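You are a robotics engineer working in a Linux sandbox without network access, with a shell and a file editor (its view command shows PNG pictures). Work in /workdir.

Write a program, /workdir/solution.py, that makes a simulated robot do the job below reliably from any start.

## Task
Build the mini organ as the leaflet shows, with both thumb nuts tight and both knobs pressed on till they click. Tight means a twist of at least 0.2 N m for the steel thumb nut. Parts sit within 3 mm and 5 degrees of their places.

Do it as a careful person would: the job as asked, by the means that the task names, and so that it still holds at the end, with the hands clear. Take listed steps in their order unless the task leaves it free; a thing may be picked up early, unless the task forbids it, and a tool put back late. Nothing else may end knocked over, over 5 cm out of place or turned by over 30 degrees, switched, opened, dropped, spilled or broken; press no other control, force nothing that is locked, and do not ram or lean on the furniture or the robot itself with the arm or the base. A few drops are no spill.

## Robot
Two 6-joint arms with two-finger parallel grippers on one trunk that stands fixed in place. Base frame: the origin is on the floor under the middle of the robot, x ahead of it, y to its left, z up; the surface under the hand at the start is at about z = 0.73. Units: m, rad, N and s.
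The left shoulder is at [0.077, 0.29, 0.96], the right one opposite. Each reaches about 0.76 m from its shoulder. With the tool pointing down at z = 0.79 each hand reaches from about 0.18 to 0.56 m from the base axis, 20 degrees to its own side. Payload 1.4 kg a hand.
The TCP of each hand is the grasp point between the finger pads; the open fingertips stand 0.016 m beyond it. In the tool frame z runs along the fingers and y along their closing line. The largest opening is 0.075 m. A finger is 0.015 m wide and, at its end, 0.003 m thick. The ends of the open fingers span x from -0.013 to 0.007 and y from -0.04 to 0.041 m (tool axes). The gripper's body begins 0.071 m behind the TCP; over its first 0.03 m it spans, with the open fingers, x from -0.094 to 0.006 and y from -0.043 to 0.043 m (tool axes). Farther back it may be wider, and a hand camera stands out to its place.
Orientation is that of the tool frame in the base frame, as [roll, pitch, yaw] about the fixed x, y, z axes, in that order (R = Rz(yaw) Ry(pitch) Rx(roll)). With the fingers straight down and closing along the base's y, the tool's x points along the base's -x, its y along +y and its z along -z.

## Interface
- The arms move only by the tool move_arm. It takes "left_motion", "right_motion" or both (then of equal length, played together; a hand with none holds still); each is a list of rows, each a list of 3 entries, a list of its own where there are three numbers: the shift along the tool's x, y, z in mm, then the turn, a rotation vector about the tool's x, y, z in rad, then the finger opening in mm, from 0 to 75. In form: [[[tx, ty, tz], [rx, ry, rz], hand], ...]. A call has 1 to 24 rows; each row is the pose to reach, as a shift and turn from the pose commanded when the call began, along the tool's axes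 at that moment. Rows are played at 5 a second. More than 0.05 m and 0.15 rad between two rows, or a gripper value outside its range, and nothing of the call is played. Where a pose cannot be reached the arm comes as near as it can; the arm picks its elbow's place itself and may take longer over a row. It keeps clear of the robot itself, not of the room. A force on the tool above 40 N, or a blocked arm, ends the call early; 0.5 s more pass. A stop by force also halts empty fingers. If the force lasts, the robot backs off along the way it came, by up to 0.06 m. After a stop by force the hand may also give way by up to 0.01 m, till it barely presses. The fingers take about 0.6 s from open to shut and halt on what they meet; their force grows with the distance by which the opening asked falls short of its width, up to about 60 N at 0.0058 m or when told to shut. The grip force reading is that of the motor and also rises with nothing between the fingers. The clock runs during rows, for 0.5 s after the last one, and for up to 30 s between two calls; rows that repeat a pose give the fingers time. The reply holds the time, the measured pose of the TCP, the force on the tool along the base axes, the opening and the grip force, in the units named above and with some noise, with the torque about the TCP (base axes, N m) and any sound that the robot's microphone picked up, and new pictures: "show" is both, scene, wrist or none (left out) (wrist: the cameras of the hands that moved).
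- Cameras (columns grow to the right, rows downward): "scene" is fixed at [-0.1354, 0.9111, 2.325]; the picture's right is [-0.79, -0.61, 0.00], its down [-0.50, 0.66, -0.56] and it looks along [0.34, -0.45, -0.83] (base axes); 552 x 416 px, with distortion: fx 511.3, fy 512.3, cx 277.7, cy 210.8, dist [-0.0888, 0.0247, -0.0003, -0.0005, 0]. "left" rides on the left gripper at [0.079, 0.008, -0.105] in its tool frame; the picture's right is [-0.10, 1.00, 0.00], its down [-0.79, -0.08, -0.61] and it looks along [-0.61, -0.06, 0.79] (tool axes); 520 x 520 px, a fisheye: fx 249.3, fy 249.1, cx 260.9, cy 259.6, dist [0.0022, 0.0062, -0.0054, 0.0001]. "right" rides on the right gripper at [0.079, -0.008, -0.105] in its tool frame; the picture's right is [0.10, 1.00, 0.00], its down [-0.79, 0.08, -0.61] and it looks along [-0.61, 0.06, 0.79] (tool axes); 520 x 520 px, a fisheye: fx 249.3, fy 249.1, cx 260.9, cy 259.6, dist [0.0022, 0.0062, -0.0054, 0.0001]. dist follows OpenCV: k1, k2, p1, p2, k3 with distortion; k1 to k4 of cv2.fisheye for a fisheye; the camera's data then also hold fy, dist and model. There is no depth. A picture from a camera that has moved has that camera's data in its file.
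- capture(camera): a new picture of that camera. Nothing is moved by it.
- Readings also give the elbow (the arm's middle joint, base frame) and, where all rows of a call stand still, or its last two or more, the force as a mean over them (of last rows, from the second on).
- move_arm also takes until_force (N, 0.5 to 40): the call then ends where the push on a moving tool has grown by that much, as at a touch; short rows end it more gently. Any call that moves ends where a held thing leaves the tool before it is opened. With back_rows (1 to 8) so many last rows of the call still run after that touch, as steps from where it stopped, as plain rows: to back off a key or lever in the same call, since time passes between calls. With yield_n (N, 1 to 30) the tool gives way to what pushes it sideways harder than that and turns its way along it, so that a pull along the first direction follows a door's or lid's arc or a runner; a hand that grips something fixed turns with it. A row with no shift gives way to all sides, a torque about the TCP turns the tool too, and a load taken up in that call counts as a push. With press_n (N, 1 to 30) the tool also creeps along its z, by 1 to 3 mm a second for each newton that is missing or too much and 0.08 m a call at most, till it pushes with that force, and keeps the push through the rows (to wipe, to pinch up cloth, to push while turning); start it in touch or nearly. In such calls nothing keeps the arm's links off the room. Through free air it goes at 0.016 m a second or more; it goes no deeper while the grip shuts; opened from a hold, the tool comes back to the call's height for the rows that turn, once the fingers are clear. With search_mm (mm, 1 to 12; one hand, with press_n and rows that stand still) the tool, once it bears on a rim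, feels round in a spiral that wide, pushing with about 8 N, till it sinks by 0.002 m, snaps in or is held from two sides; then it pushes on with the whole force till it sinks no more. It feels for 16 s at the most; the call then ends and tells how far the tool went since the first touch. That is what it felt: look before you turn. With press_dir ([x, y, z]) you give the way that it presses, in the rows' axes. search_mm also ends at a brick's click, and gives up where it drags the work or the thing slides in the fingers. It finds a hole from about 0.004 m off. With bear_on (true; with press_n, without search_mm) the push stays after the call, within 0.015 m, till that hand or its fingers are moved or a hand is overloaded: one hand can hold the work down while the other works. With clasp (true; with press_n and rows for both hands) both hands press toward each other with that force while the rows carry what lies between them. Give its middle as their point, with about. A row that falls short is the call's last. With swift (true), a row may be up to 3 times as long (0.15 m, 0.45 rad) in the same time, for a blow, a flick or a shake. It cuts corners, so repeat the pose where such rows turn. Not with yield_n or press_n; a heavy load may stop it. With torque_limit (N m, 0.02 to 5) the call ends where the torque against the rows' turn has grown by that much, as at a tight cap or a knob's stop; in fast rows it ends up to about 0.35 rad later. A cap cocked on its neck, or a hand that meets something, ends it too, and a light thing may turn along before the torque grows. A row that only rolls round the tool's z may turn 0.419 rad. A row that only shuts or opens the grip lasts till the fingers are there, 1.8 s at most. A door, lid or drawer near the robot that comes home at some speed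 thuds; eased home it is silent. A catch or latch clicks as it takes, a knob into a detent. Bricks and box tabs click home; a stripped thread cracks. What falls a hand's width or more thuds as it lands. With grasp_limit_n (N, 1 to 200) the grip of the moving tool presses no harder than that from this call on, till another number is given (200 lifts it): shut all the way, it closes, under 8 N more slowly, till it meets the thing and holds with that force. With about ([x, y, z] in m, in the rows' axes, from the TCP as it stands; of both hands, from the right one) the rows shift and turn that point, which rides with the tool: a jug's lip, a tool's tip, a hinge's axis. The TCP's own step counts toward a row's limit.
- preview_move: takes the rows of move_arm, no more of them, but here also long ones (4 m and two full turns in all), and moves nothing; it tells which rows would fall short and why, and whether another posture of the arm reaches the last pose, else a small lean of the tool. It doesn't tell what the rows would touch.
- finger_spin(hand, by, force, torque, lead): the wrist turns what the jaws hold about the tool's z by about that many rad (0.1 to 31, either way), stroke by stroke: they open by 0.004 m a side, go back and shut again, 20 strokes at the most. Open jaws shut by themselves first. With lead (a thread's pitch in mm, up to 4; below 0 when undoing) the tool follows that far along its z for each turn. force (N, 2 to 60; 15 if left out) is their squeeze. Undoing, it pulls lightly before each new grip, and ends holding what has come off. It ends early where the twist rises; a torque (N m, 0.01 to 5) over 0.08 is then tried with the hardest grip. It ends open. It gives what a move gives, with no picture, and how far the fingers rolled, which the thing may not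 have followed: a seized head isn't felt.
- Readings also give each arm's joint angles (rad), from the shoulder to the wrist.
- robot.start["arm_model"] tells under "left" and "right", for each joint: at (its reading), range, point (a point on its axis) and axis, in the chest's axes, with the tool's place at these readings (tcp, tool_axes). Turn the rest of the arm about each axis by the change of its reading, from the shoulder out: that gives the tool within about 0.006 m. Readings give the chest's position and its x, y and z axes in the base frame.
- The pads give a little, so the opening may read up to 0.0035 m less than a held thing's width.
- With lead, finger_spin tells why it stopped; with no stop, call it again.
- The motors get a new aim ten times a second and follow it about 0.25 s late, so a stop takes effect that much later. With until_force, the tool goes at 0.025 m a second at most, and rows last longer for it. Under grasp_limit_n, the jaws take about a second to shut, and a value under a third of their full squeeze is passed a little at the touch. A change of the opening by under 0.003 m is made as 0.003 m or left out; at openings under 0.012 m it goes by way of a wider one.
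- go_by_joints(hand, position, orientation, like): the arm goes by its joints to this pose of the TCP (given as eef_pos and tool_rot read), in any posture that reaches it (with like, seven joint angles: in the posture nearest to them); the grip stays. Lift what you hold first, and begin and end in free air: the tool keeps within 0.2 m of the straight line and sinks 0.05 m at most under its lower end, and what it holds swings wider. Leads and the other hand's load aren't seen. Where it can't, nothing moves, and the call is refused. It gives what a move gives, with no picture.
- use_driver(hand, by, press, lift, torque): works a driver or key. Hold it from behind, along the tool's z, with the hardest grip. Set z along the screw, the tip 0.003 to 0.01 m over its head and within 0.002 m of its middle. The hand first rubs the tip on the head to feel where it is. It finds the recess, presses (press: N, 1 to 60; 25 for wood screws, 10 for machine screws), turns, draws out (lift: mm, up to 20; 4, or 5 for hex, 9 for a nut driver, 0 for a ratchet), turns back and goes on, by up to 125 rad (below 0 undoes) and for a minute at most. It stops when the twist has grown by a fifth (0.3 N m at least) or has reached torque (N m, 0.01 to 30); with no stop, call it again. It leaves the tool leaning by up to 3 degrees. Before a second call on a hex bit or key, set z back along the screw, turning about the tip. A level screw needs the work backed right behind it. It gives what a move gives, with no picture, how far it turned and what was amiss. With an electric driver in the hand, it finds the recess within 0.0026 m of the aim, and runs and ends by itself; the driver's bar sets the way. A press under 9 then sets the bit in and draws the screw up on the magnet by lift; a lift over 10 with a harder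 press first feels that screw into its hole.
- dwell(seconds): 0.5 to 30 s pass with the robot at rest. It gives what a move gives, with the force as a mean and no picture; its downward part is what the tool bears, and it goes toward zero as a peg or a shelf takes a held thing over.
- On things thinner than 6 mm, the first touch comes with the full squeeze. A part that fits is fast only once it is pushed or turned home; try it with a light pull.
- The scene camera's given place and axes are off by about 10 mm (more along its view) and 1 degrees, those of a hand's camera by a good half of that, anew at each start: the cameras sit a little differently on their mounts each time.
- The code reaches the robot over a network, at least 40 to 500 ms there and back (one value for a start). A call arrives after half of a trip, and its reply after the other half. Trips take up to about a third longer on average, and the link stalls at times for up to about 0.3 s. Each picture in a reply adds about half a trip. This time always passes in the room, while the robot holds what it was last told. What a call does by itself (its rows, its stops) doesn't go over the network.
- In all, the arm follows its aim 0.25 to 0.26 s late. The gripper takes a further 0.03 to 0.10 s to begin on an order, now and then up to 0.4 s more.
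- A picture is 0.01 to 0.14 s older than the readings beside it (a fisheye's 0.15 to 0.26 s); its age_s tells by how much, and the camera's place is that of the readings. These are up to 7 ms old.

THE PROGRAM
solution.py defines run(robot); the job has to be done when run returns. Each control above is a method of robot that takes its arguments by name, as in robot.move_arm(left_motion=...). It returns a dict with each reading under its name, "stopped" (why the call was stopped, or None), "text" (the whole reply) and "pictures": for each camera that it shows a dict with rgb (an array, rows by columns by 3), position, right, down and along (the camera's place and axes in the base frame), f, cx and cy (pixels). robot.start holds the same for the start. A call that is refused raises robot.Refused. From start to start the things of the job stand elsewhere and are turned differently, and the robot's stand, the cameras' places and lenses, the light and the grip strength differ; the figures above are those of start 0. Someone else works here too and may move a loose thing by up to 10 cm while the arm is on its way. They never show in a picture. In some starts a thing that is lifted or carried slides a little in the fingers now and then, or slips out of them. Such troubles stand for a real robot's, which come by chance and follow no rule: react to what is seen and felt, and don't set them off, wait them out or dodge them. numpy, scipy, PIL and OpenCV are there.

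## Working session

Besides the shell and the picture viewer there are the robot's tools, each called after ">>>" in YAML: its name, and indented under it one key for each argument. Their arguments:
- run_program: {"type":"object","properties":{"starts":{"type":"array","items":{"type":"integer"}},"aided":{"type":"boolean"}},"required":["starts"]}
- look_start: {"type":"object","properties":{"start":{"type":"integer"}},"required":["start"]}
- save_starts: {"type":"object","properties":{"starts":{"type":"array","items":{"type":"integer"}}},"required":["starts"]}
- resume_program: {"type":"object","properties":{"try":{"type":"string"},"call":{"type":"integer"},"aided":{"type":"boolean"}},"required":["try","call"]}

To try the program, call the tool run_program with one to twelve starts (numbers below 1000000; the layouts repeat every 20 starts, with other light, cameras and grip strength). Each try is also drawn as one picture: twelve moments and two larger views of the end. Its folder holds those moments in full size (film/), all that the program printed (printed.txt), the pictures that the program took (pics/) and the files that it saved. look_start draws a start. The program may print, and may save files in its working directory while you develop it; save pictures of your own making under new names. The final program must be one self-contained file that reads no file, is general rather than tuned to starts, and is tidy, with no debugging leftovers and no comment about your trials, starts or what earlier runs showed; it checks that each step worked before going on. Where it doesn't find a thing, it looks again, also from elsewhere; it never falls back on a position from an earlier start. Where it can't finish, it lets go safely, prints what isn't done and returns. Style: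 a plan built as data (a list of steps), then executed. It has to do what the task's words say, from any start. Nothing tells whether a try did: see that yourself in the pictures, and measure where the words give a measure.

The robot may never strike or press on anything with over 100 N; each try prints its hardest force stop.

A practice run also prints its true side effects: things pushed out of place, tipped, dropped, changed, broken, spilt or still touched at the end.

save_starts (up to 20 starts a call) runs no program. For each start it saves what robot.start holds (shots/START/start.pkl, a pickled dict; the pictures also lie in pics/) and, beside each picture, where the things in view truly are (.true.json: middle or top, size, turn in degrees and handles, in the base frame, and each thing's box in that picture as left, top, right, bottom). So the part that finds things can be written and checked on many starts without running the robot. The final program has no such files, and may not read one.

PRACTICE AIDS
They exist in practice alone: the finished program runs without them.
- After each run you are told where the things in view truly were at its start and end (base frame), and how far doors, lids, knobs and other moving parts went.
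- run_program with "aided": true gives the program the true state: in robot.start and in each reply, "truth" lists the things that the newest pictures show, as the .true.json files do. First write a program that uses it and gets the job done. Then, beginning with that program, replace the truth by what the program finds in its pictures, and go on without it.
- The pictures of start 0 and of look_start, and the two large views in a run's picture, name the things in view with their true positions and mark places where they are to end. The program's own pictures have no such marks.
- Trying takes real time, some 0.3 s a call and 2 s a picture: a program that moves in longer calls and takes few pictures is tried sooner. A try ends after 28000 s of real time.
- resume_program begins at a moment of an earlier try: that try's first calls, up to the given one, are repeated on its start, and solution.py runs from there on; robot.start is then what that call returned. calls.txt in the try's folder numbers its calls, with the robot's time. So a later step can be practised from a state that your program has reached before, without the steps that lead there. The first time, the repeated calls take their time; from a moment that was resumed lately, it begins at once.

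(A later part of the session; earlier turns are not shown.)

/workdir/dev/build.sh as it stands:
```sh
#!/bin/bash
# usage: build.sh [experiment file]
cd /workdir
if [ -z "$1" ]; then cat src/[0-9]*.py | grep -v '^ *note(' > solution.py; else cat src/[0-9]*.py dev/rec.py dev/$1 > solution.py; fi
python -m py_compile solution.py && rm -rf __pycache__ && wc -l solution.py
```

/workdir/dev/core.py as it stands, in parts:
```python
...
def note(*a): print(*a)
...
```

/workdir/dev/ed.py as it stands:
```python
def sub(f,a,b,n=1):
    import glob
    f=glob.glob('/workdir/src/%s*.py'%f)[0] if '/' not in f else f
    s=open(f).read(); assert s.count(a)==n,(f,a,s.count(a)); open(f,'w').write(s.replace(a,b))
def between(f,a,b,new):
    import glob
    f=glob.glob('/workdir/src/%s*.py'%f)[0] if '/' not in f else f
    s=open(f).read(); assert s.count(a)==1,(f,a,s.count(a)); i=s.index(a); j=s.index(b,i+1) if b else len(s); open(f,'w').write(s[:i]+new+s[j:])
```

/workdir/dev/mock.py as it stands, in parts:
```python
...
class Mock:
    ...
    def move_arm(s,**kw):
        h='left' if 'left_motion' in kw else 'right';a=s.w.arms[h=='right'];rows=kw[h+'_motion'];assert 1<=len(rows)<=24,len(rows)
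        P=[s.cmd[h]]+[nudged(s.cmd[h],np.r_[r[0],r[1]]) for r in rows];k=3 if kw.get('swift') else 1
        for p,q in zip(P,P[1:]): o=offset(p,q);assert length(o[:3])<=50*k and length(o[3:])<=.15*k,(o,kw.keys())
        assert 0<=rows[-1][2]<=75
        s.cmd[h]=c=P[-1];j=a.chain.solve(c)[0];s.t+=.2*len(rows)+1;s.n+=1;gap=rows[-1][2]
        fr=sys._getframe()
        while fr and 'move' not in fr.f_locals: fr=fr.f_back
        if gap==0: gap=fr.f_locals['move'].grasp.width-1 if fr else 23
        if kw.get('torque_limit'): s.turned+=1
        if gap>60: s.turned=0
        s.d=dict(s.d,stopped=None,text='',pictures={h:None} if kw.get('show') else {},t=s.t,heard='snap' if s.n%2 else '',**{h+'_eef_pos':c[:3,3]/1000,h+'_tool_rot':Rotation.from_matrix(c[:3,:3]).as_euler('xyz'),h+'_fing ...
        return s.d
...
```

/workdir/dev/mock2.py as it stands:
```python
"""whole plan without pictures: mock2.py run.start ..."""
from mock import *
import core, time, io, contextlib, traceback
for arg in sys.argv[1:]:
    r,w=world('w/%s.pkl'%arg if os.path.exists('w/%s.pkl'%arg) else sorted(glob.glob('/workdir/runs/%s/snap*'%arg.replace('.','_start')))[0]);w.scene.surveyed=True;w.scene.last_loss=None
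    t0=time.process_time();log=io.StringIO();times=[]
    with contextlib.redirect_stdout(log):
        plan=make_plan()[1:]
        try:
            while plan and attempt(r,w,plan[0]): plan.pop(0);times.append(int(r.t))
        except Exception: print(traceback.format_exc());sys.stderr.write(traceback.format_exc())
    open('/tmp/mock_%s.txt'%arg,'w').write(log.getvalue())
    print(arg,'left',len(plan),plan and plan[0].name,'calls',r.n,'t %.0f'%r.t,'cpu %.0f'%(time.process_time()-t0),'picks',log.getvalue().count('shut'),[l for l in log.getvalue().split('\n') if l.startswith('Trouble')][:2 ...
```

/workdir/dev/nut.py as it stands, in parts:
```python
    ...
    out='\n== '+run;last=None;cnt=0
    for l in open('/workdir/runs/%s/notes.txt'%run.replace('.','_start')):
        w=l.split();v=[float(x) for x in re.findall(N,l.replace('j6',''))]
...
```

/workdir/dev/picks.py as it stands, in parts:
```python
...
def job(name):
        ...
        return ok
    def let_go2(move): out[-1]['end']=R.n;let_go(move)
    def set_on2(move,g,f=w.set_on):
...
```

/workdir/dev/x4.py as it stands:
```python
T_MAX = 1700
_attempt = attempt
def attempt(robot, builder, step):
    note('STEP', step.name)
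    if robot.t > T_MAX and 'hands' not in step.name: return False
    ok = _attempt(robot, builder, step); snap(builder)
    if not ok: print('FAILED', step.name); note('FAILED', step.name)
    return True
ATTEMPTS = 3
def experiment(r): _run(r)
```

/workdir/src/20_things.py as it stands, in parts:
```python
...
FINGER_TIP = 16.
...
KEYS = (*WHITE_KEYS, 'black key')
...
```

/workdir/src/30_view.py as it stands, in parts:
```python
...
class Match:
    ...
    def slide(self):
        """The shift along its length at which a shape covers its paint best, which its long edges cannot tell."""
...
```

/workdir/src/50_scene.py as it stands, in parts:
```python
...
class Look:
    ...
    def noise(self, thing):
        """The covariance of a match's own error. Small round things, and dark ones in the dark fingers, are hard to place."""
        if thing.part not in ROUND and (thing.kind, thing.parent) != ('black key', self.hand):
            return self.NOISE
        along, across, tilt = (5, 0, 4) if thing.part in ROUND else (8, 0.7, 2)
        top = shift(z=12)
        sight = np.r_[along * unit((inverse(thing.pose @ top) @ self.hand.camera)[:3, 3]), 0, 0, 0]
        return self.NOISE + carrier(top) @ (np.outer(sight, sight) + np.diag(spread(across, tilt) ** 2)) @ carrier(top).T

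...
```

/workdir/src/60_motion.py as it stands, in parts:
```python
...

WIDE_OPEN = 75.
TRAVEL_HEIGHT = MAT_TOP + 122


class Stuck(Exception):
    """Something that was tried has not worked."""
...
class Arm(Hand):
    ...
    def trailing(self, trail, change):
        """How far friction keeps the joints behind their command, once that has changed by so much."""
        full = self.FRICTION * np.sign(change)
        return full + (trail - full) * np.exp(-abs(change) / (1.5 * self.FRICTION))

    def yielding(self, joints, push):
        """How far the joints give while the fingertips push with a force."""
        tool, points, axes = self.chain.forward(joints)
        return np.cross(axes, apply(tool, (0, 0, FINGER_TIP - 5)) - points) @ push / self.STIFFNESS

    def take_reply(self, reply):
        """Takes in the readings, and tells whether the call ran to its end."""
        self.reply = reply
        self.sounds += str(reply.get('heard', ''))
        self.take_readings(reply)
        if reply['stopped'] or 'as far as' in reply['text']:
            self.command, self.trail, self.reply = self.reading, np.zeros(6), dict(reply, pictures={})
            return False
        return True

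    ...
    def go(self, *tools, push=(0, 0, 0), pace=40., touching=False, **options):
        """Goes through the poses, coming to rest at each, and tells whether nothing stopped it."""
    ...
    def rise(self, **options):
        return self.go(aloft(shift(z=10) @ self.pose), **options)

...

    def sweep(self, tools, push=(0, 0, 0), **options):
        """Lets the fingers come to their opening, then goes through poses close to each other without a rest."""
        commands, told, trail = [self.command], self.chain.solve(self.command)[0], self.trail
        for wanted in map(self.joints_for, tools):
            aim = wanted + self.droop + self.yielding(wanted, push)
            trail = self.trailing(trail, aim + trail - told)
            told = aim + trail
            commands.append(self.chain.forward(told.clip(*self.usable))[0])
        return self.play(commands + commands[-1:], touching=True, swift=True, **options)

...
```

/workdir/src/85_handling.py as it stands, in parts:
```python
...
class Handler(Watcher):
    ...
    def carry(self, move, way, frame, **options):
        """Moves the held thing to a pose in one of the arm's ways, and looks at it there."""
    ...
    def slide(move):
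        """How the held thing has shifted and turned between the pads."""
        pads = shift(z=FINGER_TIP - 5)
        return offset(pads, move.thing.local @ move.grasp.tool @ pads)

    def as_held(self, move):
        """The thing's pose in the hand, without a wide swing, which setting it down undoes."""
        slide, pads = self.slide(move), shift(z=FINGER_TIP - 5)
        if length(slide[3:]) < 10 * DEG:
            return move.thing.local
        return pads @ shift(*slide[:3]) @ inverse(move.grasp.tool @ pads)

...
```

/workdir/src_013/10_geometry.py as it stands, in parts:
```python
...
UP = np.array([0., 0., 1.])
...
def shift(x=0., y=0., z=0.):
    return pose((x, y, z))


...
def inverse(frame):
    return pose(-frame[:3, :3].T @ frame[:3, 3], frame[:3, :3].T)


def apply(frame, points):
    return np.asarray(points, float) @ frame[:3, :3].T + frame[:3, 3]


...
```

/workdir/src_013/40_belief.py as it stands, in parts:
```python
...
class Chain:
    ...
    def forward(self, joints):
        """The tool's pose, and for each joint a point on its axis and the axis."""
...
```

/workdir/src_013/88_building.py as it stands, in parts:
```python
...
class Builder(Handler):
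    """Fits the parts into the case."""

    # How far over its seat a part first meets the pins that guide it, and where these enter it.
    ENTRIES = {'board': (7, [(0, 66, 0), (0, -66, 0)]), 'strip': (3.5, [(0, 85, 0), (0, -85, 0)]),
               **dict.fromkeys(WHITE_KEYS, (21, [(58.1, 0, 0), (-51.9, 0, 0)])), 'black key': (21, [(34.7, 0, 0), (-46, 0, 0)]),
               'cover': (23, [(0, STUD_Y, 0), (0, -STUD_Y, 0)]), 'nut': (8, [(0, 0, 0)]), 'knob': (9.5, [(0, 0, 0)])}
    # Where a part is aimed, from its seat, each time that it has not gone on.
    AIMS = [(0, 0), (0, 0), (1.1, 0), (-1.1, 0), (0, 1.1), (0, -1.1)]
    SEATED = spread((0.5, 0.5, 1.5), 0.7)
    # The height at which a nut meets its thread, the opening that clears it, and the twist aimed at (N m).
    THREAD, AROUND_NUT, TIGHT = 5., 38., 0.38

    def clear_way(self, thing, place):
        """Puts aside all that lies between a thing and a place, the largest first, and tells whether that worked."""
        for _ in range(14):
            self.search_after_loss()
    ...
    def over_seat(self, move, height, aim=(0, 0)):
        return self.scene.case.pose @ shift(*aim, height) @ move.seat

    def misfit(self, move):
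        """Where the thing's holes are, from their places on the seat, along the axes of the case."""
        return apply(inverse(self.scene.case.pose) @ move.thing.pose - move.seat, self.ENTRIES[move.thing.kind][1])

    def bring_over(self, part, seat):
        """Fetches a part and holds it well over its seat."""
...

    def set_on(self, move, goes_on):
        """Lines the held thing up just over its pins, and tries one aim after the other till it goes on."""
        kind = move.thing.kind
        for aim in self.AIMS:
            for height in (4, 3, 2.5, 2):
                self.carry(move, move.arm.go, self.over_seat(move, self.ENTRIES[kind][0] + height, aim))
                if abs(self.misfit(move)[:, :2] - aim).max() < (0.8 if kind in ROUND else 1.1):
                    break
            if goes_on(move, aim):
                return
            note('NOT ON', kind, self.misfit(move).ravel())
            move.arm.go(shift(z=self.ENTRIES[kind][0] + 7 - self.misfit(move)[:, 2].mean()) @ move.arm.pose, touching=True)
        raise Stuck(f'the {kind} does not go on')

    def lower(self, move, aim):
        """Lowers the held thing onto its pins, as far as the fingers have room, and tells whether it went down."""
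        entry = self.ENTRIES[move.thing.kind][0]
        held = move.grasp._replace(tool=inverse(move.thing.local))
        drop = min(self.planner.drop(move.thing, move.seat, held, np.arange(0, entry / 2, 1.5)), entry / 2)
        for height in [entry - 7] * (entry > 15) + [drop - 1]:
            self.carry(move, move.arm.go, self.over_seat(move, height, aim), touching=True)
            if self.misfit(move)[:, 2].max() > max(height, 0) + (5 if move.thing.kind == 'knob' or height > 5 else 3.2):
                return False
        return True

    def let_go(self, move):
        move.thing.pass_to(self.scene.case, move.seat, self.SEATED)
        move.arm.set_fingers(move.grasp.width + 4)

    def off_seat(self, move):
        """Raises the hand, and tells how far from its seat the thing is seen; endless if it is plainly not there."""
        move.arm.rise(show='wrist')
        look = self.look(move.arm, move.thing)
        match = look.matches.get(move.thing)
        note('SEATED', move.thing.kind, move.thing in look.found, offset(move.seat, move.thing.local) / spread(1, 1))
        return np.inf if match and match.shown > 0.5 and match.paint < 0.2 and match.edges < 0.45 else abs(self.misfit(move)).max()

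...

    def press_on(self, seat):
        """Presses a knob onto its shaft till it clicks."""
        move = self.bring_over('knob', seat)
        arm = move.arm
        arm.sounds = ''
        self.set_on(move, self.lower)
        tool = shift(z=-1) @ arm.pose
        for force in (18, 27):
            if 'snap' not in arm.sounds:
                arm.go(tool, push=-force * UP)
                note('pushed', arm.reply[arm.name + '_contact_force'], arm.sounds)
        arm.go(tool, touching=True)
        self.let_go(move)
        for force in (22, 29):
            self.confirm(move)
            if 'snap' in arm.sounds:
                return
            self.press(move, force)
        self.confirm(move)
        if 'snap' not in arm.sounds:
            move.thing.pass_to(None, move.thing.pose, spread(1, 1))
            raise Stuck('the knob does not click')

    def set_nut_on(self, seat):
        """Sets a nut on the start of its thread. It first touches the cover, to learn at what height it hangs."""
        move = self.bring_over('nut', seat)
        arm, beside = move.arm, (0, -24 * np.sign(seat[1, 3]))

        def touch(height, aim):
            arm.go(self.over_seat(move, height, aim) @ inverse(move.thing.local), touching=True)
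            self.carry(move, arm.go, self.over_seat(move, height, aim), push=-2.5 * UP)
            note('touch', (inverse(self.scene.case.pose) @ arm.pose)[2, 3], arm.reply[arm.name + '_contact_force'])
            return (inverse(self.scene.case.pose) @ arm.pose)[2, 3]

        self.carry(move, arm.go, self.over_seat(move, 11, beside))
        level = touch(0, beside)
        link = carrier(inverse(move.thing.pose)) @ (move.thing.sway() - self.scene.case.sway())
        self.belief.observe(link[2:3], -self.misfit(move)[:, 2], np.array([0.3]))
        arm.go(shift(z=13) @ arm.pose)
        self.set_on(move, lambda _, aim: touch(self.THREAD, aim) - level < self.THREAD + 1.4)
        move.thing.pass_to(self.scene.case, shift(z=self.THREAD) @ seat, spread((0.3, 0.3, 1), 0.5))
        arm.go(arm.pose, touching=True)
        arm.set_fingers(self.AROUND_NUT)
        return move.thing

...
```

```bash
cd /workdir/dev; cat > e24.py <<'EOF'
from ed import *
between('60','    def yielding(self','    def take_reply','''    def yielding(self, joints, push, at=(0, 0, FINGER_TIP - 5)):
        """How far the joints give while a point of the tool pushes with a force."""
        tool, points, axes = self.chain.forward(joints)
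        return np.cross(axes, apply(tool, at) - points) @ push / self.STIFFNESS

''')
sub('60',"def sweep(self, tools, push=(0, 0, 0), **options):","def sweep(self, tools, push=(0, 0, 0), at=PADS, **options):")
sub('60',"""            aim = wanted + self.droop + self.yielding(wanted, push)
            trail = self.trailing(trail, aim""","""            aim = wanted + self.droop + self.yielding(wanted, push, at)
            trail = self.trailing(trail, aim""")
sub('60',"at=(0, 0, FINGER_TIP - 5)","at=PADS")
sub('60',"WIDE_OPEN = 75.\n","WIDE_OPEN = 75.\nPADS = (0, 0, FINGER_TIP - 5)\n")
sub('85',"pads = shift(z=FINGER_TIP - 5)\n","pads = shift(*PADS)\n")
sub('85',"self.slide(move), shift(z=FINGER_TIP - 5)","self.slide(move), shift(*PADS)")
sub('88',"AIMS = [(0, 0), (0, 0), (1.1, 0), (-1.1, 0), (0, 1.1), (0, -1.1)]","AIMS = np.array([(0, 0), (0, 0), (-2, 1), (2, -1)])\n    ZIGZAG = np.array([(7 * (-1) ** (number // 2), y) for number, y in enumerate(np.linspace(-3.5, 3.5, 21))])")
between('88',"    def set_on(self","    def let_go",'''    def set_on(self, move, goes_on):
        """Lines the held thing up just over its pins, and tries one aim after the other till it goes on."""
        kind = move.thing.kind
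        for number, aim in enumerate(self.AIMS):
            for height in (4, 3, 2.5):
                self.carry(move, move.arm.go, self.over_seat(move, self.ENTRIES[kind][0] + height, aim))
                if abs(self.misfit(move)[:, :2] - aim).max() < 1.1:
                    break
            if goes_on(move, aim):
                return
            note('RUB', kind, self.misfit(move).ravel())
            self.rub(move, aim + self.ZIGZAG * (-1) ** number)
            if goes_on(move, aim):
                return
            note('NOT ON', kind, self.misfit(move).ravel())
            move.arm.go(shift(z=self.ENTRIES[kind][0] + 7 - self.misfit(move)[:, 2].mean()) @ move.arm.pose, touching=True)
        raise Stuck(f'the {kind} does not go on')

    def rub(self, move, aims):
        """Rubs the held thing lightly over the tips of its pins, so that it drops on where they meet its holes."""
        thing, height = move.thing, self.misfit(move)[:, 2].mean()
        touch = apply(thing.local, self.ENTRIES[thing.kind][1][0] if thing.kind in KEYS else (0, 0, 0))
        move.arm.sweep([self.over_seat(move, height, aim) @ inverse(thing.local) for aim in aims], -1.1 * UP, touch)

    def lower(self, move, aim):
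        """Lowers the held thing onto its pins, as far as the fingers have room, and tells whether it went down."""
        entry = self.ENTRIES[move.thing.kind][0]
        held = move.grasp._replace(tool=inverse(move.thing.local))
        drop = min(self.planner.drop(move.thing, move.seat, held, np.arange(0, entry / 2, 1.5)), entry / 2)
        for height in [entry - 7] * (entry > 15) + [drop - 1]:
            self.carry(move, move.arm.go, self.over_seat(move, height, aim), touching=True)
            if self.misfit(move)[:, 2].max() > max(1.15 * height + 3, np.clip(entry - 3.5, 3.2, 6)):
                return False
        return True

''')
between('88',"    def press_on(self","    def set_nut_on",'''    def click(self, move, aim):
        """Lowers the held knob onto its shaft and presses, and tells whether it has clicked."""
        arm = move.arm
        arm.sounds = ''
        if self.lower(move, aim):
            tool = shift(z=-1) @ arm.pose
            for force in (18, 27):
                if 'snap' not in arm.sounds:
                    arm.go(tool, push=-force * UP)
                    note('pushed', arm.reply[arm.name + '_contact_force'], arm.sounds)
            arm.go(tool, touching=True)
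        return 'snap' in arm.sounds

    def press_on(self, seat):
        move = self.bring_over('knob', seat)
        self.set_on(move, self.click)
        self.let_go(move)
        move.arm.rise()

''')
sub('50',"along, across, tilt = (5, 0, 4) if","along, across, tilt = (8, 0, 4) if")
EOF
python e24.py; grep -h "left the tool\|slid in\|slipped" ../runs/01[1235]_*/notes.txt /dev/null -H | cut -c1-150 | sed 's/..\/runs\///; s/\/notes.txt//'; grep -n "SOUND" ../runs/01[1235]_*/notes.txt | grep -v snap | cut -c8-140 | head -30
```

```text
011_start12: 43   129 STOP move_arm stopped in row 6 (left hand): the held thing left the tool; the commanded pose is now the measur
011_start12: 43   129 STUCK the nut has slipped out of the fingers
011_start14: 32   122 STOP move_arm stopped in row 6 (right hand): the held thing left the tool; the commanded pose is now the measu
011_start14: 32   122 STUCK the cover has slipped out of the fingers
012_start1:205   598 STOP move_arm stopped in row 3 (left hand): the held thing left the tool; the commanded pose is now the measure
012_start1:224   626 STOP move_arm stopped in row 8 (left hand): the held thing left the tool; the commanded pose is now the measure
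012_start13:112   369 STOP move_arm stopped in row 7 (left hand): the held thing left the tool; the commanded pose is now the measur
012_start13:137   408 STOP move_arm stopped in row 5 (left hand): the held thing left the tool; the commanded pose is now the measur
012_start14: 89   248 STOP move_arm stopped in row 3 (right hand): the held thing left the tool; the commanded pose is now the measu
012_start3: 76   230 STUCK the E/B key has slid in the fingers
012_start5:142   493 STOP move_arm stopped in row 1 (left hand): the held thing left the tool; the commanded pose is now the measure
013_start50: 43   158 STOP move_arm stopped in row 7 (right hand): the held thing left the tool; the commanded pose is now the measu
013_start50: 43   158 STUCK the knob has slipped out of the fingers
013_start50:373   965 STOP move_arm stopped in row 7 (left hand): the held thing left the tool; the commanded pose is now the measur
013_start50:373   965 STUCK the nut has slipped out of the fingers
013_start58:582  1454 STOP move_arm stopped in row 19 (left hand): the held thing left the tool; the commanded pose is now the measu
013_start58:582  1454 STUCK the nut has slipped out of the fingers
015_start1: 56   174 STOP move_arm stopped in row 5 (left hand): the held thing left the tool; the commanded pose is now the measure
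015_start1: 56   174 STUCK the C/F key has slipped out of the fingers
/013_start48/notes.txt:125:155   373 SOUND heard: thud
/013_start58/notes.txt:476:582  1454 SOUND heard: thud
```

```bash
cd /workdir/dev; sed -i "s/heard='snap' if s.n%2 else ''/heard='snap' if s.n%2 else ''/" mock.py; python mock2.py 013.49 && ./build.sh x4.py && rm -rf ../src_016 && cp -r ../src ../src_016; UPTO=20 timeout 500 python t4.py False 013_start50 2>&1 | tail -12
```

```text
013.49 left 0 [] calls 360 t 973 cpu 58 picks 24 []
2369 solution.py
50 11123215122000000000000 29s  miss [] unsure []
```

>>> run_program:
  starts: [60,61,64,65,67,68,70,71,73,75,78,79]

```text
start 60: the program ran to its end; ended at 1215 s after 431 calls; force stops 0; side effects: none; picture: runs/016_start60/film.png
truly, at the start (base frame, m): mini organ case middle [0.494, 0.024, 0.769], turned -89.0 degrees; loose white key middle [0.542, 0.262, 0.746], turned -90.0 degrees; loose white key middle [0.366, 0.26, 0.746], turned -89.0 degrees; loose white key middle [0.581, 0.465, 0.746], turned -78.0 degrees; loose white key middle [0.366, 0.203, 0.746], turned -88.0 degrees; loose white key middle [0.541, 0.317, 0.746], turned -88.0 degrees; loose white key middle [0.556, 0.225, 0.746], turned 91.0 degrees; loose white key middle [0.338, 0.302, 0.746], turned -94.0 degrees; loose white key middle [0.541, 0.393, 0.746], turned 92.0 degrees; loose black key middle [0.35, -0.122, 0.751], turned -139.0 degrees; loose black key middle [0.348, -0.2, 0.751], turned -88.0 degrees; loose black key middle [0.342, -0.336, 0.751], turned -92.0 degrees; loose black key middle [0.349, -0.296, 0.751], turned -87.0 degrees; loose black key middle [0.444, -0.41, 0.751], turned -89.0 degrees; contact strip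 middle [0.357, 0.026, 0.742], turned -77.0 degrees; encoder circuit board middle [0.465, -0.221, 0.763], turned -89.0 degrees
truly, at the end (base frame, m): mini organ case middle [0.368, 0.048, 0.769], turned -89.0 degrees; loose white key middle [0.354, 0.059, 0.764], turned -89.0 degrees; loose white key middle [0.353, 0.106, 0.764], turned -90.0 degrees; loose white key middle [0.354, -0.01, 0.764], turned -89.0 degrees; loose white key middle [0.353, 0.129, 0.764], turned -89.0 degrees; loose white key middle [0.355, 0.037, 0.764], turned -89.0 degrees; loose white key middle [0.354, 0.013, 0.764], turned -89.0 degrees; loose white key middle [0.354, 0.083, 0.764], turned -90.0 degrees; loose white key middle [0.355, -0.033, 0.764], turned -89.0 degrees; loose black key middle [0.378, 0.002, 0.769], turned -89.0 degrees; loose black key middle [0.377, 0.119, 0.769], turned -89.0 degrees; loose black key middle [0.377, 0.095, 0.769], turned -90.0 degrees; loose black key middle [0.377, 0.048, 0.769], turned -90.0 degrees; loose black key middle [0.377, 0.025, 0.769], turned -90.0 degrees; contact strip middle [0.339, 0.047, 0.752], turned -89.0 degrees; encoder circuit board middle [0.441, 0.049, 0.777], turned -89.0 degrees
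The organ is built.
calls 431 t 1214.9 cpu 131

start 61: the program ran to its end; ended at 1526 s after 523 calls; force stops 0; side effects: none; picture: runs/016_start61/film.png
truly, at the start (base frame, m): mini organ case middle [0.393, 0.077, 0.769], turned -90.0 degrees; loose white key middle [0.443, 0.314, 0.746], turned -91.0 degrees; loose white key middle [0.267, 0.314, 0.746], turned -90.0 degrees; loose white key middle [0.515, 0.482, 0.746], turned -72.0 degrees; loose white key middle [0.206, 0.182, 0.746], turned 180.0 degrees; loose white key middle [0.542, 0.367, 0.745], turned 96.0 degrees; loose white key middle [0.443, 0.258, 0.746], turned -89.0 degrees; loose white key middle [0.267, 0.371, 0.746], turned -92.0 degrees; loose white key middle [0.399, 0.421, 0.746], turned 165.0 degrees; loose black key middle [0.27, -0.086, 0.751], turned -93.0 degrees; loose black key middle [0.243, -0.145, 0.751], turned -89.0 degrees; loose black key middle [0.243, -0.194, 0.751], turned -91.0 degrees; loose black key middle [0.28, -0.239, 0.751], turned 106.0 degrees; loose black key middle [0.217, -0.335, 0.751], turned -48.0 degrees; contact strip middle [0.238, 0.077, 0.742], turned -90.0 degrees; encoder circuit board middle [0.36, -0.168, 0.763], turned -90.0 degrees
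truly, at the end (base frame, m): mini organ case middle [0.368, 0.067, 0.769], turned -92.0 degrees; loose white key middle [0.357, 0.149, 0.764], turned -92.0 degrees; loose white key middle [0.354, 0.056, 0.766], turned -92.0 degrees; loose white key middle [0.353, 0.01, 0.767], turned -92.0 degrees; loose white key middle [0.355, 0.079, 0.766], turned -92.0 degrees; loose white key middle [0.354, 0.033, 0.767], turned -92.0 degrees; loose white key middle [0.356, 0.126, 0.765], turned -92.0 degrees; loose white key middle [0.356, 0.102, 0.765], turned -92.0 degrees; loose white key middle [0.352, -0.014, 0.767], turned -92.0 degrees; loose black key middle [0.38, 0.137, 0.77], turned -92.0 degrees; loose black key middle [0.379, 0.114, 0.77], turned -92.0 degrees; loose black key middle [0.377, 0.044, 0.771], turned -92.0 degrees; loose black key middle [0.378, 0.067, 0.771], turned -92.0 degrees; loose black key middle [0.377, 0.021, 0.771], turned -92.0 degrees; top cover middle [0.43, 0.064, 0.785], turned -92.0 degrees; steel thumb nut middle [0.426, -0.041, 0.798], turned 51.0 degrees
The organ is built.
calls 523 t 1525.4 cpu 183

start 64: the program ran to its end; ended at 1281 s after 430 calls; force stops 0; side effects: none; picture: runs/016_start64/film.png
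truly, at the start (base frame, m): mini organ case middle [0.438, -0.031, 0.769], turned -90.0 degrees; loose white key middle [0.489, 0.206, 0.746], turned -91.0 degrees; loose white key middle [0.313, 0.206, 0.746], turned -90.0 degrees; loose white key middle [0.514, 0.355, 0.746], turned -92.0 degrees; loose white key middle [0.313, 0.15, 0.746], turned -89.0 degrees; loose white key middle [0.489, 0.261, 0.746], turned -89.0 degrees; loose white key middle [0.489, 0.15, 0.746], turned -89.0 degrees; loose white key middle [0.313, 0.263, 0.746], turned -92.0 degrees; loose white key middle [0.489, 0.318, 0.746], turned -90.0 degrees; loose black key middle [0.258, -0.171, 0.751], turned -58.0 degrees; loose black key middle [0.288, -0.253, 0.751], turned 80.0 degrees; loose black key middle [0.289, -0.302, 0.751], turned -91.0 degrees; loose black key middle [0.289, -0.349, 0.751], turned -88.0 degrees; loose black key middle [0.3, -0.429, 0.751], turned 135.0 degrees; contact strip middle [0.29, -0.005, 0.742], turned -92.0 degrees; encoder circuit board middle [0.406, -0.276, 0.763], turned -90.0 degrees
truly, at the end (base frame, m): mini organ case middle [0.342, -0.006, 0.769], turned -90.0 degrees; loose white key middle [0.328, 0.076, 0.764], turned -91.0 degrees; loose white key middle [0.327, -0.041, 0.764], turned -91.0 degrees; loose white key middle [0.328, -0.064, 0.764], turned -90.0 degrees; loose white key middle [0.328, 0.006, 0.764], turned -90.0 degrees; loose white key middle [0.328, -0.017, 0.764], turned -90.0 degrees; loose white key middle [0.328, 0.052, 0.764], turned -91.0 degrees; loose white key middle [0.328, 0.029, 0.764], turned -91.0 degrees; loose white key middle [0.328, -0.088, 0.764], turned -90.0 degrees; loose black key middle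 [0.352, 0.064, 0.769], turned -91.0 degrees; loose black key middle [0.351, -0.053, 0.769], turned -90.0 degrees; loose black key middle [0.352, -0.006, 0.769], turned -90.0 degrees; loose black key middle [0.351, -0.029, 0.769], turned -91.0 degrees; loose black key middle [0.352, 0.04, 0.769], turned -91.0 degrees; contact strip middle [0.313, -0.006, 0.752], turned -91.0 degrees; encoder circuit board middle [0.414, -0.007, 0.777], turned -90.0 degrees
Trouble with "put the cover on": the cover has slipped out of the fingers
The organ is built.
calls 430 t 1280.7 cpu 120

start 65: the program ran to its end; ended at 1455 s after 478 calls; force stops 0; side effects: none; picture: runs/016_start65/film.png
truly, at the start (base frame, m): mini organ case middle [0.391, 0.071, 0.769], turned -90.0 degrees; loose white key middle [0.443, 0.308, 0.746], turned -91.0 degrees; loose white key middle [0.267, 0.309, 0.746], turned -90.0 degrees; loose white key middle [0.444, 0.476, 0.746], turned -92.0 degrees; loose white key middle [0.266, 0.253, 0.746], turned -89.0 degrees; loose white key middle [0.443, 0.364, 0.746], turned -89.0 degrees; loose white key middle [0.442, 0.252, 0.746], turned -90.0 degrees; loose white key middle [0.267, 0.366, 0.746], turned -92.0 degrees; loose white key middle [0.444, 0.42, 0.746], turned -90.0 degrees; loose black key middle [0.24, -0.103, 0.751], turned -92.0 degrees; loose black key middle [0.255, -0.148, 0.751], turned -73.0 degrees; loose black key middle [0.24, -0.199, 0.751], turned -91.0 degrees; loose black key middle [0.239, -0.246, 0.751], turned -88.0 degrees; loose black key middle [0.241, -0.311, 0.751], turned -100.0 degrees; contact strip middle [0.236, 0.018, 0.742], turned -73.0 degrees; encoder circuit board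 middle [0.357, -0.173, 0.763], turned -90.0 degrees
truly, at the end (base frame, m): mini organ case middle [0.347, 0.068, 0.769], turned -91.0 degrees; loose white key middle [0.335, 0.15, 0.764], turned -91.0 degrees; loose white key middle [0.332, 0.034, 0.764], turned -91.0 degrees; loose white key middle [0.334, 0.103, 0.764], turned -91.0 degrees; loose white key middle [0.333, 0.08, 0.764], turned -91.0 degrees; loose white key middle [0.333, 0.057, 0.764], turned -92.0 degrees; loose white key middle [0.334, 0.127, 0.764], turned -91.0 degrees; loose white key middle [0.331, 0.01, 0.764], turned -91.0 degrees; loose white key middle [0.331, -0.014, 0.764], turned -91.0 degrees; loose black key middle [0.357, 0.115, 0.769], turned -91.0 degrees; loose black key middle [0.357, 0.138, 0.769], turned -91.0 degrees; loose black key middle [0.356, 0.068, 0.769], turned -91.0 degrees; loose black key middle [0.356, 0.045, 0.769], turned -91.0 degrees; loose black key middle [0.356, 0.022, 0.769], turned -91.0 degrees; contact strip middle [0.318, 0.068, 0.752], turned -91.0 degrees; encoder circuit board middle [0.419, 0.067, 0.777], turned -91.0 degrees
The organ is built.
calls 478 t 1455.2 cpu 187

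start 67: the program ran to its end; ended at 2147 s after 662 calls; force stops 0; side effects: none; picture: runs/016_start67/film.png
truly, at the start (base frame, m): mini organ case middle [0.435, -0.077, 0.769], turned -90.0 degrees; loose white key middle [0.485, 0.16, 0.746], turned -91.0 degrees; loose white key middle [0.309, 0.16, 0.746], turned -90.0 degrees; loose white key middle [0.454, 0.325, 0.746], turned 94.0 degrees; loose white key middle [0.309, 0.104, 0.746], turned -88.0 degrees; loose white key middle [0.485, 0.216, 0.746], turned -88.0 degrees; loose white key middle [0.485, 0.104, 0.746], turned -89.0 degrees; loose white key middle [0.309, 0.216, 0.746], turned -92.0 degrees; loose white key middle [0.485, 0.272, 0.746], turned -90.0 degrees; loose black key middle [0.286, -0.252, 0.751], turned -92.0 degrees; loose black key middle [0.286, -0.3, 0.751], turned -89.0 degrees; loose black key middle [0.3, -0.503, 0.751], turned -133.0 degrees; loose black key middle [0.286, -0.396, 0.751], turned -88.0 degrees; loose black key middle [0.286, -0.444, 0.751], turned -90.0 degrees; contact strip middle [0.272, -0.114, 0.742], turned -90.0 degrees; encoder circuit board middle [0.403, -0.322, 0.763], turned -90.0 degrees
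truly, at the end (base frame, m): mini organ case middle [0.345, -0.077, 0.769], turned -91.0 degrees; loose white key middle [0.333, 0.005, 0.764], turned -90.0 degrees; loose white key middle [0.332, -0.088, 0.764], turned -91.0 degrees; loose white key middle [0.331, -0.134, 0.764], turned -91.0 degrees; loose white key middle [0.332, -0.065, 0.764], turned -91.0 degrees; loose white key middle [0.332, -0.018, 0.764], turned -90.0 degrees; loose white key middle [0.331, -0.111, 0.764], turned -91.0 degrees; loose white key middle [0.332, -0.042, 0.764], turned -90.0 degrees; loose white key middle [0.331, -0.157, 0.764], turned -91.0 degrees; loose black key middle [0.355, -0.031, 0.769], turned -91.0 degrees; loose black key middle [0.354, -0.077, 0.769], turned -91.0 degrees; loose black key middle [0.356, -0.007, 0.769], turned -91.0 degrees; loose black key middle [0.355, -0.1, 0.769], turned -90.0 degrees; loose black key middle [0.354, -0.123, 0.769], turned -91.0 degrees; encoder circuit board middle [0.417, -0.078, 0.777], turned -91.0 degrees; top cover middle [0.407, -0.076, 0.785], turned -91.0 degrees
Trouble with "put the cover on": the cover has slipped out of the fingers
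Trouble with "screw the left thumb nut tight": the nut has come off its stud
Trouble with "screw the left thumb nut tight": the nut does not go on
Trouble with "screw the left thumb nut tight": the nut has slipped out of the fingers
FAILED screw the left thumb nut tight
Trouble with "screw the right thumb nut tight": the nut does not get tight
Trouble with "screw the right thumb nut tight": the nut does not get tight
Trouble with "screw the right thumb nut tight": the nut does not get tight
FAILED screw the right thumb nut tight
Not done: press the left knob on; press the right knob on
calls 662 t 2147.1 cpu 192

start 68: the program ran to its end; ended at 2042 s after 672 calls; force stops 0; side effects: none; picture: runs/016_start68/film.png
truly, at the start (base frame, m): mini organ case middle [0.385, 0.073, 0.769], turned -90.0 degrees; loose white key middle [0.435, 0.31, 0.746], turned -91.0 degrees; loose white key middle [0.259, 0.31, 0.746], turned -90.0 degrees; loose white key middle [0.433, 0.485, 0.746], turned 66.0 degrees; loose white key middle [0.238, 0.237, 0.746], turned -98.0 degrees; loose white key middle [0.433, 0.366, 0.746], turned 83.0 degrees; loose white key middle [0.435, 0.254, 0.746], turned -89.0 degrees; loose white key middle [0.259, 0.366, 0.746], turned -92.0 degrees; loose white key middle [0.435, 0.422, 0.746], turned -90.0 degrees; loose black key middle [0.187, 0.114, 0.751], turned 21.0 degrees; loose black key middle [0.264, -0.137, 0.751], turned -130.0 degrees; loose black key middle [0.212, -0.297, 0.751], turned 91.0 degrees; loose black key middle [0.236, -0.246, 0.751], turned -88.0 degrees; loose black key middle [0.351, -0.296, 0.751], turned -100.0 degrees; contact strip middle [0.23, 0.073, 0.742], turned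 -90.0 degrees; encoder circuit board middle [0.345, -0.194, 0.763], turned 103.0 degrees
truly, at the end (base frame, m): mini organ case middle [0.387, 0.073, 0.769], turned -90.0 degrees; loose white key middle [0.374, 0.154, 0.764], turned -90.0 degrees; loose white key middle [0.372, 0.062, 0.764], turned -90.0 degrees; loose white key middle [0.373, 0.015, 0.764], turned -90.0 degrees; loose white key middle [0.373, 0.085, 0.764], turned -90.0 degrees; loose white key middle [0.373, 0.038, 0.764], turned -90.0 degrees; loose white key middle [0.374, 0.131, 0.764], turned -90.0 degrees; loose white key middle [0.373, 0.108, 0.764], turned -90.0 degrees; loose white key middle [0.372, -0.008, 0.764], turned -90.0 degrees; loose black key middle [0.395, 0.027, 0.769], turned -91.0 degrees; loose black key middle [0.397, 0.143, 0.769], turned -91.0 degrees; loose black key middle [0.396, 0.05, 0.769], turned -90.0 degrees; loose black key middle [0.396, 0.073, 0.769], turned -91.0 degrees; loose black key middle [0.397, 0.12, 0.769], turned -91.0 degrees; encoder circuit board middle [0.459, 0.072, 0.777], turned 90.0 degrees; top cover middle [0.447, 0.073, 0.785], turned -90.0 degrees
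Trouble with "put the F key on its pins": the C/F key does not go on
Trouble with "put the G key on its pins": the D/G/A key does not go on
Trouble with "screw the right thumb nut tight": the nut has come off its stud
Trouble with "screw the right thumb nut tight": the nut does not get tight
Trouble with "screw the right thumb nut tight": the nut does not get tight
FAILED screw the right thumb nut tight
Not done: press the left knob on; press the right knob on
calls 672 t 2041.6 cpu 223

start 70: the program ran to its end; ended at 1278 s after 460 calls; force stops 0; side effects: none; picture: runs/016_start70/film.png
truly, at the start (base frame, m): mini organ case middle [0.485, -0.027, 0.769], turned -90.0 degrees; loose white key middle [0.535, 0.21, 0.746], turned -91.0 degrees; loose white key middle [0.359, 0.21, 0.746], turned -90.0 degrees; loose white key middle [0.512, 0.412, 0.746], turned -100.0 degrees; loose white key middle [0.359, 0.153, 0.746], turned -88.0 degrees; loose white key middle [0.535, 0.265, 0.746], turned -88.0 degrees; loose white key middle [0.535, 0.154, 0.746], turned -89.0 degrees; loose white key middle [0.339, 0.423, 0.742], turned -92.0 degrees; loose white key middle [0.535, 0.322, 0.746], turned -90.0 degrees; loose black key middle [0.336, -0.202, 0.751], turned -92.0 degrees; loose black key middle [0.336, -0.25, 0.751], turned -89.0 degrees; loose black key middle [0.391, -0.437, 0.751], turned -87.0 degrees; loose black key middle [0.462, -0.348, 0.751], turned 103.0 degrees; loose black key middle [0.311, -0.341, 0.751], turned 3.0 degrees; contact strip middle [0.369, -0.077, 0.742], turned 91.0 degrees; encoder circuit board middle [0.46, -0.234, 0.763], turned -82.0 degrees
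truly, at the end (base frame, m): mini organ case middle [0.358, -0.011, 0.769], turned -90.0 degrees; loose white key middle [0.344, 0.001, 0.764], turned -90.0 degrees; loose white key middle [0.344, 0.048, 0.764], turned -90.0 degrees; loose white key middle [0.344, -0.069, 0.764], turned -90.0 degrees; loose white key middle [0.344, 0.07, 0.764], turned -91.0 degrees; loose white key middle [0.344, -0.022, 0.764], turned -90.0 degrees; loose white key middle [0.343, -0.046, 0.764], turned -90.0 degrees; loose white key middle [0.345, 0.024, 0.764], turned -90.0 degrees; loose white key middle [0.344, -0.092, 0.764], turned -90.0 degrees; loose black key middle [0.367, 0.059, 0.769], turned -90.0 degrees; loose black key middle [0.367, 0.036, 0.769], turned -90.0 degrees; loose black key middle [0.367, -0.034, 0.769], turned -90.0 degrees; loose black key middle [0.367, -0.058, 0.769], turned -90.0 degrees; loose black key middle [0.367, -0.011, 0.769], turned -90.0 degrees; encoder circuit board middle [0.43, -0.011, 0.777], turned 89.0 degrees; top cover middle [0.418, -0.011, 0.785], turned -90.0 degrees
Trouble with "lay the contact strip in": the strip is not on its seat
The organ is built.
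calls 460 t 1277.9 cpu 135

start 71: the program ran to its end; ended at 1499 s after 532 calls; force stops 0; side effects: none; picture: runs/016_start71/film.png
truly, at the start (base frame, m): mini organ case middle [0.385, 0.123, 0.769], turned -90.0 degrees; loose white key middle [0.435, 0.36, 0.746], turned -91.0 degrees; loose white key middle [0.259, 0.36, 0.746], turned -90.0 degrees; loose white key middle [0.435, 0.528, 0.746], turned -92.0 degrees; loose white key middle [0.259, 0.304, 0.746], turned -88.0 degrees; loose white key middle [0.435, 0.415, 0.746], turned -88.0 degrees; loose white key middle [0.435, 0.304, 0.746], turned -89.0 degrees; loose white key middle [0.259, 0.416, 0.746], turned -92.0 degrees; loose white key middle [0.435, 0.472, 0.746], turned -90.0 degrees; loose black key middle [0.222, 0.051, 0.751], turned 80.0 degrees; loose black key middle [0.236, -0.1, 0.751], turned -89.0 degrees; loose black key middle [0.236, -0.148, 0.751], turned -91.0 degrees; loose black key middle [0.227, -0.29, 0.751], turned -46.0 degrees; loose black key middle [0.32, -0.302, 0.751], turned -118.0 degrees; contact strip middle [0.219, 0.19, 0.742], turned -115.0 degrees; encoder circuit board middle [0.353, -0.122, 0.763], turned -90.0 degrees
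truly, at the end (base frame, m): mini organ case middle [0.361, 0.095, 0.769], turned -91.0 degrees; loose white key middle [0.349, 0.177, 0.764], turned -92.0 degrees; loose white key middle [0.346, 0.06, 0.764], turned -91.0 degrees; loose white key middle [0.349, 0.13, 0.764], turned -92.0 degrees; loose white key middle [0.347, 0.106, 0.764], turned -91.0 degrees; loose white key middle [0.347, 0.083, 0.764], turned -91.0 degrees; loose white key middle [0.349, 0.153, 0.764], turned -91.0 degrees; loose white key middle [0.346, 0.037, 0.764], turned -91.0 degrees; loose white key middle [0.346, 0.013, 0.764], turned -91.0 degrees; loose black key middle [0.373, 0.165, 0.769], turned -91.0 degrees; loose black key middle [0.371, 0.095, 0.769], turned -91.0 degrees; loose black key middle [0.37, 0.072, 0.769], turned -91.0 degrees; loose black key middle [0.369, 0.048, 0.769], turned -91.0 degrees; loose black key middle [0.371, 0.141, 0.769], turned -92.0 degrees; contact strip middle [0.333, 0.096, 0.752], turned -91.0 degrees; top cover middle [0.422, 0.094, 0.785], turned -92.0 degrees
Trouble with "put the F key on its pins": the C/F key does not go on
Trouble with "put the B key on its pins": the E/B key does not go on
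The organ is built.
calls 532 t 1499.4 cpu 175

start 73: the program ran to its end; ended at 1178 s after 443 calls; force stops 0; side effects: none; picture: runs/016_start73/film.png
truly, at the start (base frame, m): mini organ case middle [0.435, 0.023, 0.769], turned -90.0 degrees; loose white key middle [0.485, 0.26, 0.746], turned -91.0 degrees; loose white key middle [0.297, 0.165, 0.746], turned 90.0 degrees; loose white key middle [0.545, 0.423, 0.746], turned -98.0 degrees; loose white key middle [0.309, 0.203, 0.746], turned -88.0 degrees; loose white key middle [0.485, 0.315, 0.746], turned -88.0 degrees; loose white key middle [0.485, 0.204, 0.746], turned -89.0 degrees; loose white key middle [0.271, 0.325, 0.746], turned 162.0 degrees; loose white key middle [0.485, 0.372, 0.746], turned -90.0 degrees; loose black key middle [0.33, -0.141, 0.751], turned -91.0 degrees; loose black key middle [0.286, -0.2, 0.751], turned -89.0 degrees; loose black key middle [0.316, -0.258, 0.751], turned -104.0 degrees; loose black key middle [0.331, -0.308, 0.751], turned -74.0 degrees; loose black key middle [0.267, -0.385, 0.751], turned -32.0 degrees; contact strip middle [0.28, 0.023, 0.742], turned -90.0 degrees; encoder circuit board middle [0.417, -0.183, 0.763], turned -93.0 degrees
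truly, at the end (base frame, m): mini organ case middle [0.359, 0.006, 0.769], turned -91.0 degrees; loose white key middle [0.345, 0.018, 0.766], turned -91.0 degrees; loose white key middle [0.345, -0.028, 0.767], turned -91.0 degrees; loose white key middle [0.345, -0.052, 0.767], turned -91.0 degrees; loose white key middle [0.346, 0.088, 0.764], turned -91.0 degrees; loose white key middle [0.345, -0.005, 0.766], turned -91.0 degrees; loose white key middle [0.346, 0.065, 0.765], turned -91.0 degrees; loose white key middle [0.346, 0.041, 0.765], turned -91.0 degrees; loose white key middle [0.344, -0.075, 0.767], turned -91.0 degrees; loose black key middle [0.37, 0.076, 0.77], turned -91.0 degrees; loose black key middle [0.368, -0.04, 0.771], turned -91.0 degrees; loose black key middle [0.369, 0.053, 0.77], turned -91.0 degrees; loose black key middle [0.369, -0.017, 0.771], turned -91.0 degrees; loose black key middle [0.368, 0.006, 0.771], turned -91.0 degrees; contact strip middle [0.332, 0.008, 0.754], turned -90.0 degrees; encoder circuit board middle [0.432, 0.005, 0.777], turned -91.0 degrees
The organ is built.
calls 443 t 1178.3 cpu 121

start 75: the program ran to its end; ended at 1913 s after 611 calls; force stops 0; side effects: none; picture: runs/016_start75/film.png
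truly, at the start (base frame, m): mini organ case middle [0.535, 0.073, 0.769], turned -90.0 degrees; loose white key middle [0.585, 0.31, 0.746], turned -91.0 degrees; loose white key middle [0.382, 0.303, 0.746], turned -88.0 degrees; loose white key middle [0.577, 0.458, 0.746], turned -88.0 degrees; loose white key middle [0.409, 0.253, 0.746], turned -88.0 degrees; loose white key middle [0.585, 0.365, 0.746], turned -88.0 degrees; loose white key middle [0.585, 0.254, 0.746], turned -89.0 degrees; loose white key middle [0.409, 0.366, 0.746], turned -92.0 degrees; loose white key middle [0.572, 0.409, 0.746], turned -85.0 degrees; loose black key middle [0.412, 0.035, 0.751], turned -6.0 degrees; loose black key middle [0.386, -0.15, 0.751], turned -89.0 degrees; loose black key middle [0.386, -0.198, 0.751], turned -91.0 degrees; loose black key middle [0.386, -0.246, 0.751], turned -88.0 degrees; loose black key middle [0.383, -0.327, 0.751], turned -66.0 degrees; contact strip middle [0.38, 0.073, 0.742], turned -90.0 degrees; encoder circuit board middle [0.511, -0.164, 0.763], turned -100.0 degrees
truly, at the end (base frame, m): mini organ case middle [0.412, 0.001, 0.769], turned -90.0 degrees; loose white key middle [0.398, 0.012, 0.764], turned -90.0 degrees; loose white key middle [0.398, 0.059, 0.764], turned -90.0 degrees; loose white key middle [0.397, -0.058, 0.764], turned -90.0 degrees; loose white key middle [0.398, 0.082, 0.764], turned -90.0 degrees; loose white key middle [0.398, -0.035, 0.764], turned -90.0 degrees; loose white key middle [0.398, -0.011, 0.764], turned -90.0 degrees; loose white key middle [0.398, 0.035, 0.764], turned -90.0 degrees; loose white key middle [0.397, -0.081, 0.764], turned -90.0 degrees; loose black key middle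 [0.42, -0.046, 0.769], turned -90.0 degrees; loose black key middle [0.42, 0.07, 0.769], turned -90.0 degrees; loose black key middle [0.42, 0.047, 0.769], turned -90.0 degrees; loose black key middle [0.421, 0.0, 0.769], turned -90.0 degrees; loose black key middle [0.421, -0.023, 0.769], turned -90.0 degrees; encoder circuit board middle [0.483, 0.001, 0.777], turned -90.0 degrees; top cover middle [0.707, -0.221, 0.741], turned 107.0 degrees
Trouble with "put the cover on": the cover cannot be reached
Trouble with "put the cover on": the cover cannot be reached
Trouble with "put the cover on": the cover cannot be reached
FAILED put the cover on
Trouble with "screw the left thumb nut tight": the nut does not go on
Trouble with "screw the left thumb nut tight": the nut has come off its stud
Trouble with "screw the left thumb nut tight": the nut has come off its stud
FAILED screw the left thumb nut tight
Not done: screw the right thumb nut tight; press the left knob on; press the right knob on
calls 611 t 1913.3 cpu 274

start 78: the program ran to its end; ended at 1928 s after 592 calls; force stops 0; side effects: none; picture: runs/016_start78/film.png
truly, at the start (base frame, m): mini organ case middle [0.535, 0.073, 0.769], turned -90.0 degrees; loose white key middle [0.585, 0.31, 0.746], turned -91.0 degrees; loose white key middle [0.427, 0.538, 0.74], turned 4.0 degrees; loose white key middle [0.585, 0.478, 0.746], turned -92.0 degrees; loose white key middle [0.409, 0.253, 0.746], turned -88.0 degrees; loose white key middle [0.585, 0.365, 0.746], turned -88.0 degrees; loose white key middle [0.585, 0.254, 0.746], turned -89.0 degrees; loose white key middle [0.384, 0.358, 0.746], turned 93.0 degrees; loose white key middle [0.585, 0.422, 0.746],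 turned -90.0 degrees; loose black key middle [0.371, -0.08, 0.751], turned -130.0 degrees; loose black key middle [0.386, -0.15, 0.751], turned -89.0 degrees; loose black key middle [0.385, -0.207, 0.751], turned 56.0 degrees; loose black key middle [0.403, -0.346, 0.751], turned -113.0 degrees; loose black key middle [0.386, -0.294, 0.751], turned -90.0 degrees; contact strip middle [0.38, 0.073, 0.742], turned -90.0 degrees; encoder circuit board middle [0.503, -0.172, 0.763], turned -90.0 degrees
truly, at the end (base frame, m): mini organ case middle [0.407, 0.157, 0.769], turned -91.0 degrees; loose white key middle [0.396, 0.239, 0.764], turned -91.0 degrees; loose white key middle [0.393, 0.122, 0.764], turned -91.0 degrees; loose white key middle [0.392, 0.098, 0.764], turned -91.0 degrees; loose white key middle [0.393, 0.169, 0.764], turned -91.0 degrees; loose white key middle [0.394, 0.145, 0.764], turned -91.0 degrees; loose white key middle [0.395, 0.215, 0.764], turned -91.0 degrees; loose white key middle [0.395, 0.192, 0.764], turned -91.0 degrees; loose white key middle [0.391, 0.076, 0.764], turned -91.0 degrees; loose black key middle [0.418, 0.227, 0.769], turned -91.0 degrees; loose black key middle [0.418, 0.203, 0.769], turned -91.0 degrees; loose black key middle [0.416, 0.157, 0.769], turned -92.0 degrees; loose black key middle [0.415, 0.11, 0.769], turned -91.0 degrees; loose black key middle [0.416, 0.134, 0.769], turned -91.0 degrees; encoder circuit board middle [0.48, 0.155, 0.777], turned -91.0 degrees; top cover middle [0.656, -0.208, 0.744], turned -82.0 degrees
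Trouble with "put the cover on": the cover cannot be reached
Trouble with "put the cover on": the cover cannot be reached
Trouble with "put the cover on": the cover cannot be reached
FAILED put the cover on
Not done: screw the left thumb nut tight; screw the right thumb nut tight; press the left knob on; press the right knob on
calls 592 t 1927.8 cpu 310

start 79: the program ran to its end; ended at 1371 s after 504 calls; force stops 0; side effects: none; picture: runs/016_start79/film.png
truly, at the start (base frame, m): mini organ case middle [0.487, 0.026, 0.769], turned -91.0 degrees; loose white key middle [0.54, 0.262, 0.746], turned -92.0 degrees; loose white key middle [0.364, 0.265, 0.746], turned -91.0 degrees; loose white key middle [0.62, 0.43, 0.746], turned 97.0 degrees; loose white key middle [0.363, 0.208, 0.746], turned -89.0 degrees; loose white key middle [0.541, 0.317, 0.746], turned -89.0 degrees; loose white key middle [0.539, 0.206, 0.746], turned -90.0 degrees; loose white key middle [0.363, 0.331, 0.746], turned 93.0 degrees; loose white key middle [0.676, 0.324, 0.738], turned -28.0 degrees; loose black key middle [0.273, 0.015, 0.751], turned 171.0 degrees; loose black key middle [0.379, -0.28, 0.751], turned -82.0 degrees; loose black key middle [0.305, -0.195, 0.751], turned 116.0 degrees; loose black key middle [0.426, -0.406, 0.751], turned -87.0 degrees; loose black key middle [0.347, -0.366, 0.751], turned 162.0 degrees; contact strip middle [0.332, 0.028, 0.742], turned -91.0 degrees; encoder circuit board middle [0.451, -0.219, 0.763], turned -91.0 degrees
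truly, at the end (base frame, m): mini organ case middle [0.359, 0.01, 0.769], turned -91.0 degrees; loose white key middle [0.345, 0.022, 0.764], turned -91.0 degrees; loose white key middle [0.345, 0.068, 0.764], turned -91.0 degrees; loose white key middle [0.344, -0.048, 0.764], turned -91.0 degrees; loose white key middle [0.346, 0.092, 0.764], turned -91.0 degrees; loose white key middle [0.345, -0.002, 0.764], turned -91.0 degrees; loose white key middle [0.344, -0.024, 0.764], turned -91.0 degrees; loose white key middle [0.346, 0.045, 0.764], turned -91.0 degrees; loose white key middle [0.343, -0.072, 0.764], turned -91.0 degrees; loose black key middle [0.369, 0.079, 0.769], turned -91.0 degrees; loose black key middle [0.369, 0.056, 0.769], turned -91.0 degrees; loose black key middle [0.367, -0.037, 0.769], turned -91.0 degrees; loose black key middle [0.367, -0.013, 0.769], turned -91.0 degrees; loose black key middle [0.368, 0.01, 0.769], turned -90.0 degrees; encoder circuit board middle [0.431, 0.009, 0.777], turned -91.0 degrees; top cover middle [0.419, 0.01, 0.785], turned -91.0 degrees
The organ is built.
calls 504 t 1370.6 cpu 152
```

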